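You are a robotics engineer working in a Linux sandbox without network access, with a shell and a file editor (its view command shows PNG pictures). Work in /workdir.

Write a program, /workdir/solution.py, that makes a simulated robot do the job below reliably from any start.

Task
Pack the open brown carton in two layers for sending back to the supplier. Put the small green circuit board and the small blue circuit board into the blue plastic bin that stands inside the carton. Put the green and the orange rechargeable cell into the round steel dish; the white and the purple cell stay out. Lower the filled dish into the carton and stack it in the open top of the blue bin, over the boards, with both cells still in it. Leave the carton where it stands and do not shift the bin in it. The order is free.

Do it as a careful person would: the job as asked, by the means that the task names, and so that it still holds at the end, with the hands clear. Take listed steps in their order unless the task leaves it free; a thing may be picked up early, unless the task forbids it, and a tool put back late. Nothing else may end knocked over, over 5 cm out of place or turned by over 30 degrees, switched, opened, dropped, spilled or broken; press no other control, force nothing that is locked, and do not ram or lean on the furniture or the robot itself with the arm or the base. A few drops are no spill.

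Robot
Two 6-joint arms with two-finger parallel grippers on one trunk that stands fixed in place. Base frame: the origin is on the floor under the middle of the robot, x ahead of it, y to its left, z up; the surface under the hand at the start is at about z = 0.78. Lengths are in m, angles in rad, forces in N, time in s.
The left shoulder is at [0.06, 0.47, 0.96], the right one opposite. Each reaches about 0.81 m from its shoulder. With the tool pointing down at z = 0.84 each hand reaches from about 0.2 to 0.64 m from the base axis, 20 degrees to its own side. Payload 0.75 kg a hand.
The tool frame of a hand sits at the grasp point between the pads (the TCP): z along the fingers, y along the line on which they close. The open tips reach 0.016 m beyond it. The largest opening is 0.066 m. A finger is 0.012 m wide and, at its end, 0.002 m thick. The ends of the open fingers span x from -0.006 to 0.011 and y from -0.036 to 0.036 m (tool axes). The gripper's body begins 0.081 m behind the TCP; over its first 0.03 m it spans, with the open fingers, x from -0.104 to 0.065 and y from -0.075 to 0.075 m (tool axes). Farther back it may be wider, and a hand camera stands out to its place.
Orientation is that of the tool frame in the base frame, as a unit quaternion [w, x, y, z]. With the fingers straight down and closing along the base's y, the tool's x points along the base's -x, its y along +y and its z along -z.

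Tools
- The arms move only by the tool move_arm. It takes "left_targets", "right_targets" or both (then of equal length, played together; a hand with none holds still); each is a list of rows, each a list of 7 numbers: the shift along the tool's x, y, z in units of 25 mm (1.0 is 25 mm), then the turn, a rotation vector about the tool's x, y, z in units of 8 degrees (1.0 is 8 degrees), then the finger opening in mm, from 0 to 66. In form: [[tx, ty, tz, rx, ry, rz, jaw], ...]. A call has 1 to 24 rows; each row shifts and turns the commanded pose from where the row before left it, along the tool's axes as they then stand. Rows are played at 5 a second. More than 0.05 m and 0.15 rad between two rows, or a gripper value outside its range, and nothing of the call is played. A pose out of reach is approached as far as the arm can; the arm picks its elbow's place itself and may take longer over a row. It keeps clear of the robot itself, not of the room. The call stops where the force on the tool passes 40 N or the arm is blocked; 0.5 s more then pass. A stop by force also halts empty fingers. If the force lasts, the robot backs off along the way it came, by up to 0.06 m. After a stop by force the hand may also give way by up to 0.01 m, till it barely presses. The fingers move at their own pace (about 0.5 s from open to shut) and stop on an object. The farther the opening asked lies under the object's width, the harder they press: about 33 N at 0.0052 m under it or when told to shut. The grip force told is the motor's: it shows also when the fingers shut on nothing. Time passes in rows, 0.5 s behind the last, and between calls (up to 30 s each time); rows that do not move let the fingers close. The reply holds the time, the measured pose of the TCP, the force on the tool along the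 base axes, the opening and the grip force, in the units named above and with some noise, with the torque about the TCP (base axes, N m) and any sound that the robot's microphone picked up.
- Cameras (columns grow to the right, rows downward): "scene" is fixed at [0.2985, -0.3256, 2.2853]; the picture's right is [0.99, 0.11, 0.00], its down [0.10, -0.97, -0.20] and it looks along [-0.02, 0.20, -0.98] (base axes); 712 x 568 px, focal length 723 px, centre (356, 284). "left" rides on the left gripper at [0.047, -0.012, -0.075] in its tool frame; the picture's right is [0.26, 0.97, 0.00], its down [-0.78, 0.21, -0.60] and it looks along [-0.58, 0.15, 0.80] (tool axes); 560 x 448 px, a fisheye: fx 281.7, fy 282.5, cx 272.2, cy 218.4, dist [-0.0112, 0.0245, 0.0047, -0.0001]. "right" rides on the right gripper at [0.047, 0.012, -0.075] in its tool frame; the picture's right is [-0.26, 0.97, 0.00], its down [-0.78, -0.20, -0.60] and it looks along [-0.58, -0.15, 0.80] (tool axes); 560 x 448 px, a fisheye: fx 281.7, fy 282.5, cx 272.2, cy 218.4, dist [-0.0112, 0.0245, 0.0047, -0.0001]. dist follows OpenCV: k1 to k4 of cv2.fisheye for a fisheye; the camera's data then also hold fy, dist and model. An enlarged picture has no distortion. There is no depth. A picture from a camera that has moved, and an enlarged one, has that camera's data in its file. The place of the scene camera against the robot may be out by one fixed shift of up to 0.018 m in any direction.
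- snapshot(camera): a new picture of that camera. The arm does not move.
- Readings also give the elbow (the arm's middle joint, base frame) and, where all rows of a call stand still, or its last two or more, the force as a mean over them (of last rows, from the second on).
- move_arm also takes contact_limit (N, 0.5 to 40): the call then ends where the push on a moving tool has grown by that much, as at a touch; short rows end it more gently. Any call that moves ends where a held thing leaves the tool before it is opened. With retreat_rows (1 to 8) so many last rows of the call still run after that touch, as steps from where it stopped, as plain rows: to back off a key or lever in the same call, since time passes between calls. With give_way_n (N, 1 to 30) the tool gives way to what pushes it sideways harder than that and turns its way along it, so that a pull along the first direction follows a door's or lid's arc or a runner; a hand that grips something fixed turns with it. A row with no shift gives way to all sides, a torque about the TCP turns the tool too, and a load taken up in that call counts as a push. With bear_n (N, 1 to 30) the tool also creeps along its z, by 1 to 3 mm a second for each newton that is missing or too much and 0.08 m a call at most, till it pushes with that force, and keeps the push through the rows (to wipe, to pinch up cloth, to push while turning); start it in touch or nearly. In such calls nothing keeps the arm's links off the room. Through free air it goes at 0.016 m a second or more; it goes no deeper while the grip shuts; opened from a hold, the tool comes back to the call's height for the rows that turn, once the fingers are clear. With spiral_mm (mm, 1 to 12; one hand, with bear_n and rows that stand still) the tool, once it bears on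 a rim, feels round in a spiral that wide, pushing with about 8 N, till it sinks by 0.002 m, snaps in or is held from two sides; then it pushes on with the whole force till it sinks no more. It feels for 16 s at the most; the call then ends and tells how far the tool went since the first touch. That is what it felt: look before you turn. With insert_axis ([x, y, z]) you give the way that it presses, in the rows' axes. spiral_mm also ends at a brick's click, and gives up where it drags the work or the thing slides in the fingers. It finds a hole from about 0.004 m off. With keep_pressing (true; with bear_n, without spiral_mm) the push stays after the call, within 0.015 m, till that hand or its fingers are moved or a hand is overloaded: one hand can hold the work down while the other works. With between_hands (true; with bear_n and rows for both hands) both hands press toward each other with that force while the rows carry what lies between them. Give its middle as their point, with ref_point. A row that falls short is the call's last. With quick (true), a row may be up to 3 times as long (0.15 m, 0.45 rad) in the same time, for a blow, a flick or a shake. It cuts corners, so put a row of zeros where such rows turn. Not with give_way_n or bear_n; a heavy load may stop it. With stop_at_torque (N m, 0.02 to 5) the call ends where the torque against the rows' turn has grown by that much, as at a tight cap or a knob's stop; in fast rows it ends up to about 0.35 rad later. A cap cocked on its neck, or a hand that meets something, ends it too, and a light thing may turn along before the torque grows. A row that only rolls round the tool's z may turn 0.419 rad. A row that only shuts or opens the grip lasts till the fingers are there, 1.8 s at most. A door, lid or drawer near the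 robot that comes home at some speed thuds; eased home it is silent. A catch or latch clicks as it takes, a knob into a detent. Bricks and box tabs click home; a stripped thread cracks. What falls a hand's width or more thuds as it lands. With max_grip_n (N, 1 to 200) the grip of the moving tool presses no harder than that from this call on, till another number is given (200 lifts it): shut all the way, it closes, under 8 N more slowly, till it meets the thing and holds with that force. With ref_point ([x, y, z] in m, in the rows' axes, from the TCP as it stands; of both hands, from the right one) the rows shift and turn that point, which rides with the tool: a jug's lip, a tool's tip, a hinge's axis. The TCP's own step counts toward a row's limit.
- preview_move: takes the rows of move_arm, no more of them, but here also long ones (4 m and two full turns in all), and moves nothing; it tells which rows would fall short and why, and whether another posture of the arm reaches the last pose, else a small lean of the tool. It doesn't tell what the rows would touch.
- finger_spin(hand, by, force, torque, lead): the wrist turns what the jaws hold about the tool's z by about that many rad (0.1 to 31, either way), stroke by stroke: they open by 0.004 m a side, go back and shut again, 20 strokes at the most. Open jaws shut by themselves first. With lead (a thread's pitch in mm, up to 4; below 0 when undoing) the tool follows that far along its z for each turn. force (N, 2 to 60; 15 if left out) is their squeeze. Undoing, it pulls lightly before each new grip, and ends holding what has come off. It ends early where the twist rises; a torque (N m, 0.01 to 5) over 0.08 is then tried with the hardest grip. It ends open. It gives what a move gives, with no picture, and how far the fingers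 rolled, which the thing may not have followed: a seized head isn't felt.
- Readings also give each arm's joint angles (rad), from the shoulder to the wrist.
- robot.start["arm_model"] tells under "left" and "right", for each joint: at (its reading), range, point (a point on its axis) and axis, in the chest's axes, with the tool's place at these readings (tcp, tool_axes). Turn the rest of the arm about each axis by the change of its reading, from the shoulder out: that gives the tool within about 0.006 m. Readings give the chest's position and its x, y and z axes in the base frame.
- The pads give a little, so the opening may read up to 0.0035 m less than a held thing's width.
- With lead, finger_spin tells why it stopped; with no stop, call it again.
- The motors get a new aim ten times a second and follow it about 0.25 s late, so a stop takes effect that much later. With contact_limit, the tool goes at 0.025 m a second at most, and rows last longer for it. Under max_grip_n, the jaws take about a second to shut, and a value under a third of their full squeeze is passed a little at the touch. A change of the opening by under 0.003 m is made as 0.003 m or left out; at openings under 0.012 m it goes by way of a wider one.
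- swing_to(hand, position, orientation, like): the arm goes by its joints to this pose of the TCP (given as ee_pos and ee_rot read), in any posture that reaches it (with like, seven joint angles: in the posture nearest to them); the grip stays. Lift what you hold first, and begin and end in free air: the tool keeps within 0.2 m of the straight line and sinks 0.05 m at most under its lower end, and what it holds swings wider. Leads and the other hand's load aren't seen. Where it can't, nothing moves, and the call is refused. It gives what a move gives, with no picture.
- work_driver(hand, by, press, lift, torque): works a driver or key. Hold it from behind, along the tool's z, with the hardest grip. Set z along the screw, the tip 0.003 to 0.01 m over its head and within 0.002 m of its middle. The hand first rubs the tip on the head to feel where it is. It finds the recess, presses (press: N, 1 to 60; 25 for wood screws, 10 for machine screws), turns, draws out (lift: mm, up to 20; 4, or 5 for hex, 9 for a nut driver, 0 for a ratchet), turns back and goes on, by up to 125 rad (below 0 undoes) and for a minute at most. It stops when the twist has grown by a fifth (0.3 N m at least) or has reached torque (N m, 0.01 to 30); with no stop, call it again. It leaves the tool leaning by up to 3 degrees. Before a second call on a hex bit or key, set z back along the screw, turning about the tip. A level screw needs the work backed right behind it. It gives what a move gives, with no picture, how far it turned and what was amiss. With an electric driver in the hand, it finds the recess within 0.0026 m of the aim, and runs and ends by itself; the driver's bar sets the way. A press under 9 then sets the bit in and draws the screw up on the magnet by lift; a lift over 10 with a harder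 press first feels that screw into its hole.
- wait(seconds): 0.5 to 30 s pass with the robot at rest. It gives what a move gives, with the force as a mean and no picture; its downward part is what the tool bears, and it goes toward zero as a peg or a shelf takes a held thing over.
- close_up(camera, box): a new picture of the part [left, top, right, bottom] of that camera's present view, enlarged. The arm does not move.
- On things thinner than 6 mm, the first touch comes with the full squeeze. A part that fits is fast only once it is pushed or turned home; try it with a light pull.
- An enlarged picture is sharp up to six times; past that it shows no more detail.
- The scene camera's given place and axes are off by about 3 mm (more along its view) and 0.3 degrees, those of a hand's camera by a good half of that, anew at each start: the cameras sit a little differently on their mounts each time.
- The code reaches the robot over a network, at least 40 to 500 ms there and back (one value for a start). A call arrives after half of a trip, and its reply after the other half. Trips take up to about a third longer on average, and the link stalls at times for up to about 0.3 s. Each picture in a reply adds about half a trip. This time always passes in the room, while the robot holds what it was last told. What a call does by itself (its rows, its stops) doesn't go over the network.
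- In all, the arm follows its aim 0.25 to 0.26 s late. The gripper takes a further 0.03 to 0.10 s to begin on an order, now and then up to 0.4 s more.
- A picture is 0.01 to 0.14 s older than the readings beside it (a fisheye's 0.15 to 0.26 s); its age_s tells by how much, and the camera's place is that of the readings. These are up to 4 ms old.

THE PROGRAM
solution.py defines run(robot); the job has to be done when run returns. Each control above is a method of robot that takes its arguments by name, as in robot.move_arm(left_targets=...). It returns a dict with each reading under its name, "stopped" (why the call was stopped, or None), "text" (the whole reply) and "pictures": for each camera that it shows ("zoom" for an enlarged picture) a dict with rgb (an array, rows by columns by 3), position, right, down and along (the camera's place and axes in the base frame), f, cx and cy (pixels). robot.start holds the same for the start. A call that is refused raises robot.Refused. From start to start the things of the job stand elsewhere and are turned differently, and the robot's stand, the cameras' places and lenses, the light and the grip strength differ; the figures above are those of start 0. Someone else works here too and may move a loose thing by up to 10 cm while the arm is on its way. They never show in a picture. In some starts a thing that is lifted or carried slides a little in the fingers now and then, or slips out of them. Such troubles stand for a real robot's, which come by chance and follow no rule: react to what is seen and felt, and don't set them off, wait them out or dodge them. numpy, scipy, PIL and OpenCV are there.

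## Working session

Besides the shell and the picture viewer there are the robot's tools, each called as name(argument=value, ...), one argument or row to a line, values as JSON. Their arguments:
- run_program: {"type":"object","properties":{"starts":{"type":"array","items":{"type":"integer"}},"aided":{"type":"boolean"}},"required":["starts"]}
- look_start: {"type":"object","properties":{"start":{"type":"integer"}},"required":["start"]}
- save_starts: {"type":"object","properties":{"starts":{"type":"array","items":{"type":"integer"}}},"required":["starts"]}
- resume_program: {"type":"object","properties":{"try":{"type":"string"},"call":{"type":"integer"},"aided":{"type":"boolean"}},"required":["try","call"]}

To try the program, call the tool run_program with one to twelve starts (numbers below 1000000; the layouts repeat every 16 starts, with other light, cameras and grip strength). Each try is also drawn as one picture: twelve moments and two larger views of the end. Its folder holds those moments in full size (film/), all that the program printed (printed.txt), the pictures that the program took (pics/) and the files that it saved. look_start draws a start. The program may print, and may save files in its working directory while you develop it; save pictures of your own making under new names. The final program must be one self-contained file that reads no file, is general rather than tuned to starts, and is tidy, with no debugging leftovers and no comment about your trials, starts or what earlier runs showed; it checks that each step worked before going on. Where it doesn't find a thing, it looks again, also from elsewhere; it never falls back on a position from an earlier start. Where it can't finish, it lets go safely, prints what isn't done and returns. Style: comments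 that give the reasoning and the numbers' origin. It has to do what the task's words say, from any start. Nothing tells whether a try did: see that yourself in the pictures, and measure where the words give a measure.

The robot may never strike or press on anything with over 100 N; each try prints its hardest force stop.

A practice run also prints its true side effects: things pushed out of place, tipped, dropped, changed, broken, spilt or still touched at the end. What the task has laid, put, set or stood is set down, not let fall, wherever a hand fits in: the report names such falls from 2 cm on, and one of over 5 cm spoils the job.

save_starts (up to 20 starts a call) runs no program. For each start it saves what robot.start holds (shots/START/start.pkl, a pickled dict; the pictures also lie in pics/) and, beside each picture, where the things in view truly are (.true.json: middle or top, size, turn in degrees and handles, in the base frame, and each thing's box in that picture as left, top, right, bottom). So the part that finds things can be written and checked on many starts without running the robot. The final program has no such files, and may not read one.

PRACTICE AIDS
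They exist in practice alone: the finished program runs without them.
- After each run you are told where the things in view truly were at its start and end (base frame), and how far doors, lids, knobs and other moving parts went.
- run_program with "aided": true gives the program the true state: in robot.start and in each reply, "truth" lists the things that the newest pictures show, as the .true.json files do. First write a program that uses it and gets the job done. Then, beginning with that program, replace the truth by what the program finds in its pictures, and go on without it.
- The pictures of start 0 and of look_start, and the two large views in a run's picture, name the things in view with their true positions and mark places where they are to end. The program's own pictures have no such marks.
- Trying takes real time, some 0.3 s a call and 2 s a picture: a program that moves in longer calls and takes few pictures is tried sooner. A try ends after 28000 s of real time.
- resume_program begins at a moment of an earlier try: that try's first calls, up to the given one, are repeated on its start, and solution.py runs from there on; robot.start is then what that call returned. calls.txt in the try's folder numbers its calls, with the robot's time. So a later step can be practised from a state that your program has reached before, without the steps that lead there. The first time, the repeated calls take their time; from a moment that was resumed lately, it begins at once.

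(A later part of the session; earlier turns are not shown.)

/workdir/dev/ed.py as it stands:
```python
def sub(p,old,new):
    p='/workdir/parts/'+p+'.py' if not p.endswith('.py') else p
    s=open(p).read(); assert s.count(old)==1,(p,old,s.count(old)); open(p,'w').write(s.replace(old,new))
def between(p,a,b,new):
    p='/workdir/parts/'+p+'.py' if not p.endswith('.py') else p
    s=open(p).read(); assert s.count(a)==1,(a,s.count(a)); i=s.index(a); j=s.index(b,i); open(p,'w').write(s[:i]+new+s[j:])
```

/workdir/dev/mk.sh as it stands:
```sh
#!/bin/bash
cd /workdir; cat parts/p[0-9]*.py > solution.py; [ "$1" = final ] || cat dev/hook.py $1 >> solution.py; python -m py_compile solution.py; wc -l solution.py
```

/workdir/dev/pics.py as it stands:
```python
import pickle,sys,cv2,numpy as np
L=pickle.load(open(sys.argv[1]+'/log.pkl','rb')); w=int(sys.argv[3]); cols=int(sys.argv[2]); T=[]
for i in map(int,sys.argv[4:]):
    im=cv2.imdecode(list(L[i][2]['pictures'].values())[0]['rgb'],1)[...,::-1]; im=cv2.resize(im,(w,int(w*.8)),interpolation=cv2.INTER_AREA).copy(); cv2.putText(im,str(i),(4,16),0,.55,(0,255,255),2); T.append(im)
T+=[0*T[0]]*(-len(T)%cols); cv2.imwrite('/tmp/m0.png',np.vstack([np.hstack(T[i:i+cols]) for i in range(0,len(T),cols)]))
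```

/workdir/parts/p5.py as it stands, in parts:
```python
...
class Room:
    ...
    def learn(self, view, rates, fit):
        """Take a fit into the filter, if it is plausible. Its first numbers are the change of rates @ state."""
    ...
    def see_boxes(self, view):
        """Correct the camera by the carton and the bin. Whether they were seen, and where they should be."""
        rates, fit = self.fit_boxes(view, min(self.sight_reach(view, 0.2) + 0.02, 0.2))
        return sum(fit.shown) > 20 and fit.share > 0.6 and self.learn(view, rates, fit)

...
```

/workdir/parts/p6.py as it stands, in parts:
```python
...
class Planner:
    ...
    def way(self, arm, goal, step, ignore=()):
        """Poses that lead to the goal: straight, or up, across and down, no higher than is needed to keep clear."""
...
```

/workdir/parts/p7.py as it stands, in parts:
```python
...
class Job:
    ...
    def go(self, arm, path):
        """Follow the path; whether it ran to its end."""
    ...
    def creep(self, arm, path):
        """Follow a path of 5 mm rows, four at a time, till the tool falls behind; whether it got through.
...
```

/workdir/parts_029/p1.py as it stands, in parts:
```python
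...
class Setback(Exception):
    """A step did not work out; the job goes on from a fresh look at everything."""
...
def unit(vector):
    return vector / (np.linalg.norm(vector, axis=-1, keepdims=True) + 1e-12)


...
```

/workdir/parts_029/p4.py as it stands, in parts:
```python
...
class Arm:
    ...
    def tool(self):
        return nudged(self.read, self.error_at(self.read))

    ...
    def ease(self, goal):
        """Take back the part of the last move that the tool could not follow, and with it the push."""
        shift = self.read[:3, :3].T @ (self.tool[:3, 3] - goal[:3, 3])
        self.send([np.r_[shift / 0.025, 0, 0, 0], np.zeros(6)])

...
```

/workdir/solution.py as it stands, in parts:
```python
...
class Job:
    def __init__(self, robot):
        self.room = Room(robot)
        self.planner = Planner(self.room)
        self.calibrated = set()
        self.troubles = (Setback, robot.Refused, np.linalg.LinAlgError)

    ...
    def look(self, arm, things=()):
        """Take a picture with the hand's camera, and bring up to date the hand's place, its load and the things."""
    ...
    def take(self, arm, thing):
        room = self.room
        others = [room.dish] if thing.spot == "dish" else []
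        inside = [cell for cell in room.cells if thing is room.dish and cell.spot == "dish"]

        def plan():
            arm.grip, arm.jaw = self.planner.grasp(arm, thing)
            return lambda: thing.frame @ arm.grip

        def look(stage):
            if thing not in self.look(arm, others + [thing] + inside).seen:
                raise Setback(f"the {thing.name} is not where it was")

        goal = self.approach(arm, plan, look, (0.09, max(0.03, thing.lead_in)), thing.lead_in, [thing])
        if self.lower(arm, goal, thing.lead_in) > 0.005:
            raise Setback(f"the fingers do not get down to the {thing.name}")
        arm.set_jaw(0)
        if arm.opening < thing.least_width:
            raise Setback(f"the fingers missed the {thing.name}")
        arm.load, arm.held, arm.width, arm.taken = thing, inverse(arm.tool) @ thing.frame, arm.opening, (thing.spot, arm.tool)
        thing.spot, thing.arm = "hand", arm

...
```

```bash
cd /workdir && cat > /tmp/e.py <<'E'
exec(open('dev/ed.py').read())
between('p7','    def creep(self, arm, path):','    def park_pose','''    def creep(self, arm, path):
        """Follow a path of 5 mm rows, four at a time, till the tool falls behind; whether it got through.
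        The force reading is no help: friction shifts it by 20 to 50 N whenever a joint turns round, and so can trip
        the force stop in free air. But the arm yields a millimetre to about 1.3 N, so such a stretch presses
        with little more than 25 N, and a stop takes that push away before the next go."""
        for stretch in np.array_split(path, (len(path) + 3) // 4):
            end = stretch[-1]
            ahead = unit(end[:3, 3] - arm.tool[:3, 3])
            if not (self.go(arm, stretch) or any(self.go(arm, arm.between(arm.tool, end, 0.005)) for _ in range(2))):
                return False
            if (end[:3, 3] - arm.tool[:3, 3]) @ ahead > 0.012:
                arm.ease(end)
                return False
        return True

    def travel(self, arm, goal, gently=False, ignore=()):
        """The dish is carried slowly, since its cells roll; five rows are played a second. After a stop the rest is crept."""
        pace = 0.03 if arm.load is None else 0.012 if arm.load is self.room.dish else 0.02
        if gently or not self.go(arm, self.planner.way(arm, goal, pace, ignore)):
            if not self.creep(arm, self.planner.way(arm, goal, 0.005, ignore)):
                raise Setback(f"the {arm.side} hand is blocked")

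''')
E
python /tmp/e.py; n=$(grep -n "bin is not where" runs/033_start129/log.txt | cut -d: -f1); sed -n "$((n-5)),$((n))p" runs/033_start129/log.txt | sed -E "s/(\[('[0-9]+:[0-9.]+', ){2})('[0-9]+:[0-9.]+',? ?)+\]/\1..]/" | cut -c1-190; c=$(sed -n "${n}p" runs/033_start129/log.txt | sed -E 's/.*#([0-9]+) .*/\1/'); python dev/pics.py runs/033_start129 1 600 $c; grep -B4 "does not hang" runs/033_start130/log.txt | grep -e PRINT | cut -c1-100; grep " load " runs/033_start130/log.txt | sed -E "s/(\[('[0-9]+:[0-9.]+', ){2})('[0-9]+:[0-9.]+',? ?)+\]/\1..]/" | cut -c1-170 | head -14
```

```text
327.9 #203   boxes True ['32:1.00'] [339.6   0.9   0.9 339.3  -0.5   3.9]
327.9 #203 plan set the dish down [278.7   0.1 912. ] yaw -84 tilt 14.5 open 15 clear [10.1 32.9] strain -0.55
340.1 #206 look right [ 274.4    0.7 1039.6] yaw -84 tilt 14.0 open 3.2 off [ 2.1  0.2 -0.4 -3.8 -1.1 -0.2] []
340.1 #206   load True ['118:0.86', '120:0.79', ..] held [  7.4 -53.   57.2] [340.2  -1.  997. ] yaw 139 tilt 6.6 true [ 345.    0. 1014.] yaw 23.0 tilt 6 z [0.984, 1.045]
340.1 #206   boxes False ['18:1.00'] [339.6   0.9   0.9 339.3  -0.5   3.9]
340.1 #206 PRINT Setback: the bin is not where it was
 71.8 #41 PRINT Setback: the green board does not hang in the hand as it should
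131.0 #77 PRINT Setback: the green board does not hang in the hand as it should
249.8 #145 PRINT Setback: the blue board does not hang in the hand as it should
 57.8 #33   load True ['64:0.02', '54:0.91'] held [10.4 21.2 34.1] [262.9 317.5 800.9] yaw -39 tilt 19.7 true [256. 316. 811.] yaw -40.0 tilt 21 z [0.789, 0.834]
110.8 #66   load True ['65:0.78', '65:1.00'] held [15.3 22.7 25.5] [298.3 258.4 811.4] yaw -46 tilt 0.8 true [295. 261. 822.] yaw -47.0 tilt 0 z [0.811, 0.833]
114.4 #68   load True ['60:0.60', '55:0.96'] held [10.3 22.  35.9] [302.9 262.6 994.3] yaw -46 tilt 16.3 true [ 298.  262. 1004.] yaw -47.0 tilt 18 z [0.984, 1.025]
160.9 #95   load True ['65:0.54', '64:1.00'] held [15.  22.2 25.4] [299.8 254.5 810.8] yaw -46 tilt 0.7 true [296. 257. 822.] yaw -46.0 tilt 1 z [0.81, 0.833]
164.4 #97   load True ['63:1.00'] held [14.1 22.3 26.2] [ 298.9  255.1 1005. ] yaw -46 tilt 1.8 true [ 296.  257. 1015.] yaw -47.0 tilt 4 z [1.002, 1.028]
169.4 #99   load True ['63:1.00'] held [14.5 22.4 26.2] [ 305.3  -19.8 1009.7] yaw -87 tilt 14.7 true [ 301.  -16. 1020.] yaw -87.0 tilt 16 z [0.995, 1.045]
181.2 #106   load True ['63:1.00'] held [14.5 22.4 26.2] [299.6 -16.4 891.4] yaw -87 tilt 12.9 true [294. -13. 901.] yaw -87.0 tilt 14 z [0.878, 0.925]
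188.5 #111   load True ['64:1.00'] held [14.5 22.5 26.3] [301.1 -16.7 826.6] yaw -86 tilt 12.8 true [296. -13. 837.] yaw -87.0 tilt 14 z [0.814, 0.86]
230.5 #135   load True ['106:0.96'] held [15.2 22.8 25.6] [442.  320.7 811. ] yaw 167 tilt 1.0 true [438. 321. 822.] yaw 167.0 tilt 0 z [0.811, 0.833]
234.1 #137   load True ['104:0.15', '91:0.88', ..] held [ 9.7 22.9 33.1] [441.1 314.3 998.5] yaw 166 tilt 17.1 true [ 438.  318. 1009.] yaw 166.0 tilt 19 z [0.989, 1.029]
279.9 #164   load True ['105:0.74', '105:0.95'] held [14.  23.  24.4] [444.1 319.5 813.5] yaw 167 tilt 1.3 true [439. 319. 824.] yaw 166.0 tilt 1 z [0.813, 0.836]
283.5 #166   load True ['105:0.95'] held [14.3 23.  24. ] [ 445.2  320.7 1006.2] yaw 167 tilt 1.6 true [ 441.  321. 1017.] yaw 167.0 tilt 1 z [1.006, 1.029]
288.5 #168   load True ['106:0.79', '107:0.87', ..] held [14.4 22.5 23.8] [ 394.7    5.1 1022.7] yaw 93 tilt 15.8 true [ 385.    5. 1033.] yaw 92.0 tilt 14 z [1.014, 1.05
300.4 #175   load True ['107:0.88', '107:0.92'] held [14.3 22.6 23.4] [392.8  11.2 896.4] yaw 91 tilt 11.9 true [385.  10. 906.] yaw 91.0 tilt 11 z [0.885, 0.927]
```

View /tmp/m0.png

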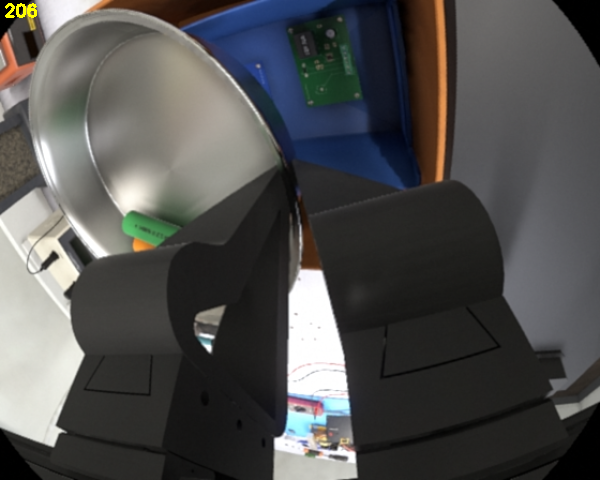

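```bash
cd /workdir && for r in runs/030* runs/033*; do echo -n "${r#runs/} "; awk '/plan set the dish/{f=1} f&&/ boxes /{print $4,$5} /lowered/{f=0}' $r/log.txt | tr '\n' ' '; echo; done; grep -h " boxes " runs/03*/log.txt runs/028*/log.txt | sed -E "s/.*boxes (True|False) \['([0-9]+):([0-9.]+)'.*/\1 \2 \3/" | awk '$2>=8&&$2<=24{n[($3>0.6)]++; if($3<=0.6)b=b" "$2":"$3} END{print n[0],n[1],b}'
```

```text
030_start101 True ['42:0.98'] True ['34:0.91'] 
030_start106 True ['38:1.00'] True ['37:0.89'] 
030_start108 True ['35:0.97'] True ['33:0.85'] 
030_start109 True ['29:1.00'] True ['31:0.84'] 
030_start110 True ['28:0.96'] True ['33:0.94'] 
030_start111 True ['47:0.96'] True ['64:0.89'] 
033_start120 True ['39:0.97'] True ['35:0.91'] 
033_start121 True ['37:0.95'] True ['41:0.90'] 
033_start122 True ['37:0.97'] True ['30:0.83'] 
033_start123 True ['48:0.96'] True ['37:0.86'] 
033_start124 True ['36:0.97'] True ['31:0.94'] True ['64:0.75'] 
033_start125 True ['27:0.93'] True ['34:0.85'] 
033_start126 True ['40:0.97'] True ['46:0.89'] 
033_start127 True ['43:0.95'] True ['49:0.90'] 
033_start128 True ['31:1.00'] True ['28:0.86'] 
033_start129 False ['18:1.00'] True ['27:0.96'] True ['32:0.84'] 
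033_start130 True ['41:0.95'] True ['41:0.93'] 
033_start131 True ['39:0.95'] True ['38:0.87'] True ['40:0.90'] 
48 165  9:0.22 17:0.29 20:0.60 21:0.29 20:0.40 8:0.00 19:0.42 9:0.33 11:0.55 19:0.47 14:0.00 18:0.39 11:0.09 21:0.10 18:0.44 20:0.60 23:0.39 8:0.50 8:0.00 14:0.57 8:0.00 22:0.09 22:0.14 17:0.53 19:0.53 12:0.42 15:0.60 17:0.29 15:0.27 16:0.50 10:0.10 11:0.55 24:0.38 9:0.33 18:0.44 21:0.33 16:0.31 12:0.25 9:0.33 10:0.40 15:0.60 17:0.18 21:0.43 9:0.33 20:0.20 20:0.40 18:0.11 11:0.36
```

```bash
cd /workdir && cat > /tmp/e.py <<'E'
exec(open('dev/ed.py').read())
sub('p5','return sum(fit.shown) > 20 and fit.share > 0.6 and self.learn(view, rates, fit)','return fit.share > 0.6 and fit.share * sum(fit.shown) > 12 and self.learn(view, rates, fit)')
E
python /tmp/e.py; cat parts/p3.py
```

```text
# ---------------------------------------------------------------- pictures

# Per colour: the range of its hue in degrees, its least saturation, and a mix of red, green and blue that
# is high on it. The things' hues are 25 (carton, cell), 125 to 140 (cell, board) and 222 (bin, board); the
# purple cell's is 264. Green may be paler, as under glare: no stain or shadow on the bench is greenish.
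COLOURS = {"orange": (14, 44, 0.13, (1.0, 0.0, -1.0)), "green": (95, 175, 0.06, (-0.6, 1.0, -0.4)),
           "blue": (195, 245, 0.13, (-0.7, -0.3, 1.0))}


def white_gains(rgb):
    """Gains that take out a camera's colour cast: the brightest greyish pixels are the white bench."""
    pixels = rgb.reshape(-1, 3).astype(np.float32)
    high, low = pixels.max(1), pixels.min(1)
    pixels = pixels[(high < 250) & (high > 40) & (high - low < 0.25 * high)]
    if len(pixels) < 1000:
        return np.ones(3, np.float32)
    pixels = pixels[pixels.sum(1) >= np.percentile(pixels.sum(1), 60)]
    return 1 / np.median(pixels / pixels.mean(1, keepdims=True), 0)


class View:
    """A picture with its camera. `frame` is where the camera is taken to be; a fit may correct it."""

    def __init__(self, picture, gains):
        axes = np.array([picture["right"], picture["down"], picture["along"]], float).T
        self.frame = pose(picture["position"], turn(turn_vector(axes)))
        self.focal = np.array([picture["f"], picture.get("fy", picture["f"])])
        self.centre = np.array([picture["cx"], picture["cy"]])
        self.dist = picture.get("dist") if picture.get("model") == "fisheye" else None
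        self.rgb = cv2.GaussianBlur(picture["rgb"].astype(np.float32) * gains.astype(np.float32), (0, 0), 0.7)
        self.size = np.array(self.rgb.shape[1::-1])
        self.hsv = cv2.cvtColor(self.rgb / 255, cv2.COLOR_RGB2HSV)
        self.blind = np.zeros(self.rgb.shape[:2], np.float32)      # 1 where the hand or its load is in the way

    def pixels(self, points, frame=None):
        local = place(inverse(self.frame if frame is None else frame), points)
        if self.dist is None:
            return self.centre + self.focal * local[..., :2] / np.maximum(local[..., 2:], 1e-3)
        off = np.linalg.norm(local[..., :2], axis=-1, keepdims=True) + 1e-12
        angle = np.minimum(np.arctan2(off, local[..., 2:]), 1.6)
        bent = angle * (1 + sum(k * angle ** (2 * i + 2) for i, k in enumerate(self.dist)))
        return self.centre + self.focal * local[..., :2] * bent / off

    def sample(self, image, pixels, outside=0.0):
        pixels = np.asarray(pixels, np.float32)
        if pixels.size == 0:
            return np.zeros(pixels.shape[:-1] + image.shape[2:])
        if pixels.ndim == 2:
            return self.sample(image, pixels[:, None], outside)[:, 0]
        return cv2.remap(image, pixels[..., 0], pixels[..., 1], cv2.INTER_LINEAR, borderValue=(outside,) * 3)

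    def free(self, pixels):
        return self.sample(self.blind, pixels, 1.0) < 0.01

    def cover(self, solid, frame, grow):
        """Mark the body as in the way, and `grow` pixels around it. Its edges are curved in a fisheye."""
        sides = np.linspace(solid.triangles, np.roll(solid.triangles, -1, 1), 6, axis=2)
        for outline in self.pixels(place(frame, sides.reshape(len(sides), -1, 3))).astype(np.int32):
            cv2.fillPoly(self.blind, [outline], 1.0)
            cv2.polylines(self.blind, [outline], True, 1.0, 2 * grow)

    def mask(self, colour, least=0.0):
        """1 where the picture has that colour. Dark pixels need more saturation: theirs is mostly grain."""
        low, high, palest, _ = COLOURS[colour]
        least = max(least, palest)
        hue, saturation, value = cv2.split(self.hsv)
        return ((hue > low) & (hue < high) & (saturation * value > least * value + 0.012)).astype(np.float32)


class Part:
    """An outline to be fitted: a shape, its colour (None: any sharp line), and a test for what is in sight."""

    def __init__(self, shape, colour, in_sight=None):
        self.shape, self.colour, self.in_sight = shape, colour, in_sight


def outline_samples(view, camera, part, frame):
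    """Points about 7 pixels apart on the part's outline, their pixels and the outward normals there."""
    eye = place(inverse(frame), camera[:3, 3])
    ends = part.shape.outline(eye)
    along = ends[:, 1] - ends[:, 0]
    lengths = np.linalg.norm(along, axis=1)
    spacing = 7 * max(np.linalg.norm(eye - part.shape.middle), 0.05) / view.focal[0]
    marks = np.arange(spacing / 2, lengths.sum(), max(spacing, lengths.sum() / 300))
    edge = np.searchsorted(np.cumsum(lengths), marks)
    points = ends[edge, 1] - unit(along[edge]) * (np.cumsum(lengths)[edge] - marks)[:, None]
    world = place(frame, points)
    pixels = view.pixels(world, camera)
    tangent = unit(view.pixels(place(frame, points + 1e-4 * unit(along[edge])), camera) - pixels)
    normals = tangent[:, ::-1] * [1, -1]
    inward = view.pixels(place(frame, points + 1e-4 * unit(part.shape.middle - points)), camera) - pixels
    normals *= -np.sign((normals * inward).sum(1, keepdims=True))
    seen = (pixels > 3).all(1) & (pixels < view.size - 4).all(1) & view.free(pixels)
    if part.in_sight is not None:
        seen &= part.in_sight(camera[:3, 3], world, frame)
    return points[seen], pixels[seen], normals[seen]


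def edge_offsets(view, colour, pixels, normals, reach):
    """How far out along each normal the picture has its edge, in pixels; NaN where it has none."""
    steps = np.arange(-reach - 4, reach + 5)
    lines = pixels[:, None] + steps[:, None] * normals[:, None]
    sideways = normals[:, None, ::-1] * [1, -1]
    rgb = sum(view.sample(view.rgb, lines + s * sideways) for s in (-1.5, 0, 1.5)) / 3
    free = view.free(lines)
    count = 2 * reach + 1

    def at(values, shift):
        return values[:, 4 + shift:4 + shift + count]

    if colour is None:
        # Polished steel has no colour of its own: take the steepest change of any kind.
        slope = np.sqrt((np.gradient(np.log(rgb + 20), axis=1) ** 2).mean(-1))
        strength = (at(slope, -1) + at(slope, 0) + at(slope, 1)) / 3
        usable = strength > 0.025
        strength = np.sqrt(strength)
    elif colour == "dark":
        level = rgb.mean(-1)
        strength = np.maximum(at(level, 1) - at(level, -1), 0)
        usable = (strength > 6) & (at(level, 3) > 1.5 * at(level, -3))
    else:
        level = rgb @ np.array(COLOURS[colour][3], np.float32)
        inside = view.sample(view.mask(colour), lines)
        strength = np.maximum(at(level, -1) - at(level, 1), 0)
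        usable = (at(inside, -3) + at(inside, -2) > 1.2) & (strength > 2.5) & (
            at(level, 3) + at(level, 4) < 0.5 * (at(level, -3) + at(level, -2)))
    usable &= at(free, -4) & at(free, 4)
    score = strength * usable * np.exp(-0.5 * (np.arange(-reach, reach + 1) / (0.8 * reach)) ** 2)
    rows, best = np.arange(len(pixels)), np.clip(score.argmax(1), 1, count - 2)
    before, peak, after = (strength[rows, best + s] for s in (-1, 0, 1))
    fine = np.clip(0.5 * (before - after) / np.minimum(before - 2 * peak + after, -1e-6), -1, 1)
    return np.where(score.max(1) > 0, best - reach + fine, np.nan)


class Fit:
    """Fit outlines to a picture.

    build(x) gives the camera's frame and one frame a part; x has the mean 0 and the given spread
    (standard deviations or a covariance) beforehand. The edges are sought first as far off as
    `reach` (an angle), then ever nearer. Afterwards x, cov, camera and frames hold the result, and
    for each part `shown` the number of outline points in sight and `found` the share with an edge
    (`share` is that of all parts together).
    """

    def __init__(self, view, parts, build, spread, reach, start=None):
        spread = np.asarray(spread, float)
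        prior = np.linalg.inv(spread) if spread.ndim == 2 else np.diag(spread ** -2)
        x = np.zeros(len(prior)) if start is None else np.array(start, float)
        widest = max(reach * view.focal[0], 4)
        self.cov = np.linalg.inv(prior)
        for pixels in [widest] + [max(widest * 0.6 ** i, 4) for i in range(int(np.log(widest / 4) / 0.51) + 3)]:
            marks = self._marks(view, parts, build(x), int(pixels))
            weights = np.concatenate([mark[3] for mark in marks])
            if len(weights) == 0:
                break
            misses = self._misses(view, marks, build(x))
            rates = np.array([self._misses(view, marks, build(x + 1e-5 * step)) - misses
                              for step in np.eye(len(x))]).T / 1e-5
            move = np.zeros(len(x))
            for scale in (0.6, 0.4, 0.3, 0.25):     # edges of other things count less and less
                robust = weights / (1 + ((misses + rates @ move) / (scale * pixels)) ** 2) ** 2
                self.cov = np.linalg.inv(prior + rates.T @ (rates * robust[:, None]))
                move = -self.cov @ (prior @ x + rates.T @ (robust * misses))
            x = x + move
        self.x, (self.camera, self.frames) = x, build(x)
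        self.shown, self.found = [], []
        for part, frame in zip(parts, self.frames):
            _, pixels, normals = outline_samples(view, self.camera, part, frame)
            close = np.abs(edge_offsets(view, part.colour, pixels, normals, 4)) < 2 if len(pixels) else [False]
            self.shown.append(len(pixels))
            self.found.append(float(np.mean(close)))
        self.share = np.dot(self.shown, self.found) / max(sum(self.shown), 1)

    @staticmethod
    def _marks(view, parts, built, reach):
        camera, frames = built
        marks = []
        for part, frame in zip(parts, frames):
            points, pixels, normals = outline_samples(view, camera, part, frame)
            offsets = edge_offsets(view, part.colour, pixels, normals, reach) if len(points) else np.zeros(0)
            has = np.isfinite(offsets)
            # An edge is good to 0.7 pixels and a shape to 0.4 mm. Neighbours err alike, so a part
            # counts as 20 separate readings at the most.
            distance = np.linalg.norm(place(frame, points[has]) - camera[:3, 3], axis=1)
            weights = min(1, 20 / max(has.sum(), 1)) / (0.7 ** 2 + (0.0004 * view.focal[0] / distance) ** 2)
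            marks.append((points[has], pixels[has] + offsets[has, None] * normals[has], normals[has], weights))
        return marks

    @staticmethod
    def _misses(view, marks, built):
        camera, frames = built
        return np.concatenate([((view.pixels(place(frame, points), camera) - edges) * normals).sum(1)
                               for (points, edges, normals, _), frame in zip(marks, frames)])


def through_opening(eye, points, frame, z, inside):
    """Whether the sight lines to points below a rim, z above the frame, pass it where inside(x, y) holds."""
    eye, points = place(inverse(frame), eye), place(inverse(frame), points)
    share = np.clip((z - points[..., 2:]) / np.maximum(eye[2] - points[..., 2:], 1e-6), 0, 1)
    crossing = points + share * (eye - points)
    return inside(crossing[..., 0], crossing[..., 1]) | (points[..., 2] > z) | (eye[2] < z)


def seen_in_box(eye, points, frame, half_x, half_y, z):
    return through_opening(eye, points, frame, z, lambda x, y: (np.abs(x) < half_x - 0.002) & (np.abs(y) < half_y - 0.002))


def seen_in_dish(eye, points, dish):
    return through_opening(eye, points, dish, DISH_HEIGHT, lambda x, y: np.hypot(x, y) < DISH_RIM - 0.003)


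def hidden_by(solids, frame, eye, points, margin=0.002):
    """Whether any of the solids, standing at the frame, is between the eye and each point."""
    back = inverse(frame)
    return np.any([solid.hides(place(back, eye), place(back, points), margin) for solid in solids], 0)


GRID = 0.0025


class Surface:
    """A level area as a picture shows it, laid out on a grid: here patterns are sought."""

    def __init__(self, view, frame, half, in_sight):
        self.view, self.frame, self.in_sight = view, frame, in_sight
        self.grid = np.stack(np.meshgrid(*(np.arange(-h, h, GRID) for h in half), 0.0, indexing="ij"), -1)[:, :, 0]

    def layer(self, image, z):
        """The image as it lies z above the area, and where that is in sight."""
        points = place(self.frame, self.grid + z * UP)
        pixels = self.view.pixels(points)
        return self.view.sample(image, pixels), self.view.free(pixels) & self.in_sight(self.view.frame[:3, 3], points)

    @staticmethod
    def mean_over(layer, points, weights=1.0):
        """For each grid point, the layer's mean over the points laid around it."""
        cells = np.rint(points[:, :2] / GRID).astype(int)
        reach = np.abs(cells).max()
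        kernel = np.zeros((2 * reach + 1,) * 2, np.float32)
        np.add.at(kernel, tuple((cells + reach).T), weights / len(points))
        return cv2.filter2D(layer.astype(np.float32), -1, kernel, borderType=cv2.BORDER_CONSTANT)

    def colour_match(self, pattern, yaws, saturation=0.0):
        """A pattern lists (points, colour, whether they have it); the score is the product of the shares that agree."""
        scores = np.ones((len(yaws),) + self.grid.shape[:2], np.float32)
        for points, colour, has in pattern:
            mask, seen = self.layer(self.view.mask(colour, saturation), points[0, 2])
            agrees = np.where(seen, mask if has else 1 - mask, 0.4 if has else 0.7)     # what is hidden may agree
            for score, yaw in zip(scores, yaws):
                score *= self.mean_over(agrees, points @ turn(UP * yaw).T)
        return scores.max(0), yaws[scores.argmax(0)]

    def ring_match(self, rings):
        """For rings (radius, z): how well the picture's edges run along them, whichever side is brighter."""
        score = 0
        for radius, z in rings:
            level, seen = self.layer(np.log(self.view.rgb.mean(-1) + 20), z)
            along_x, along_y = np.gradient(level)
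            # Squaring doubles an edge's angle, which makes both signs alike; faint edges count less.
            edges = seen * (along_x + 1j * along_y) ** 2 / (along_x ** 2 + along_y ** 2 + 0.02 ** 2)
            points = circle(radius, 0, 180)
            doubled = ((points[:, 0] + 1j * points[:, 1]) / radius) ** 2
            score += self.mean_over(edges.real, points, doubled.real) + self.mean_over(edges.imag, points, doubled.imag)
        return score / len(rings), np.zeros_like(score)

    def best_places(self, scores, yaws, least, z):
        """The frames at the three best scores that are at least 2 cm apart."""
        places = []
        while len(places) < 3 and scores.max() > least:
            best = np.unravel_index(scores.argmax(), scores.shape)
            places.append(self.frame @ flat_pose(*self.grid[best][:2], z, yaws[best]))
            scores = scores * (np.linalg.norm(self.grid - self.grid[best], axis=-1) > 0.02)
        return places
```

```bash
cd /workdir && cat > /tmp/e.py <<'E'
exec(open('dev/ed.py').read())
sub('p7','''        others = [room.dish] if thing.spot == "dish" else []
''','')
sub('p7','self.look(arm, others + [thing] + inside)','self.look(arm, [thing] + inside)')
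sub('p7','(Setback, robot.Refused, np.linalg.LinAlgError)','(Setback, robot.Refused, ValueError)     # the last is from a fit that breaks down')
E
python /tmp/e.py; dev/mk.sh final; python -m pyflakes solution.py 2>&1 | head; awk 'length>132' solution.py | wc -l; grep -n -i -E "open\(|pickle|truth|trial|debug|start [0-9]|runs? show|earlier" solution.py; python -c "import solution"; tail -5 solution.py; cp solution.py dev/final_a.py
```

```text
1609 solution.py
python3.13: No module named pyflakes
0
                arm.follow(arm.between(arm.tool, self.above(arm, arm.tool, 0.03), 0.005))


def run(robot):
    Job(robot).pack()
```

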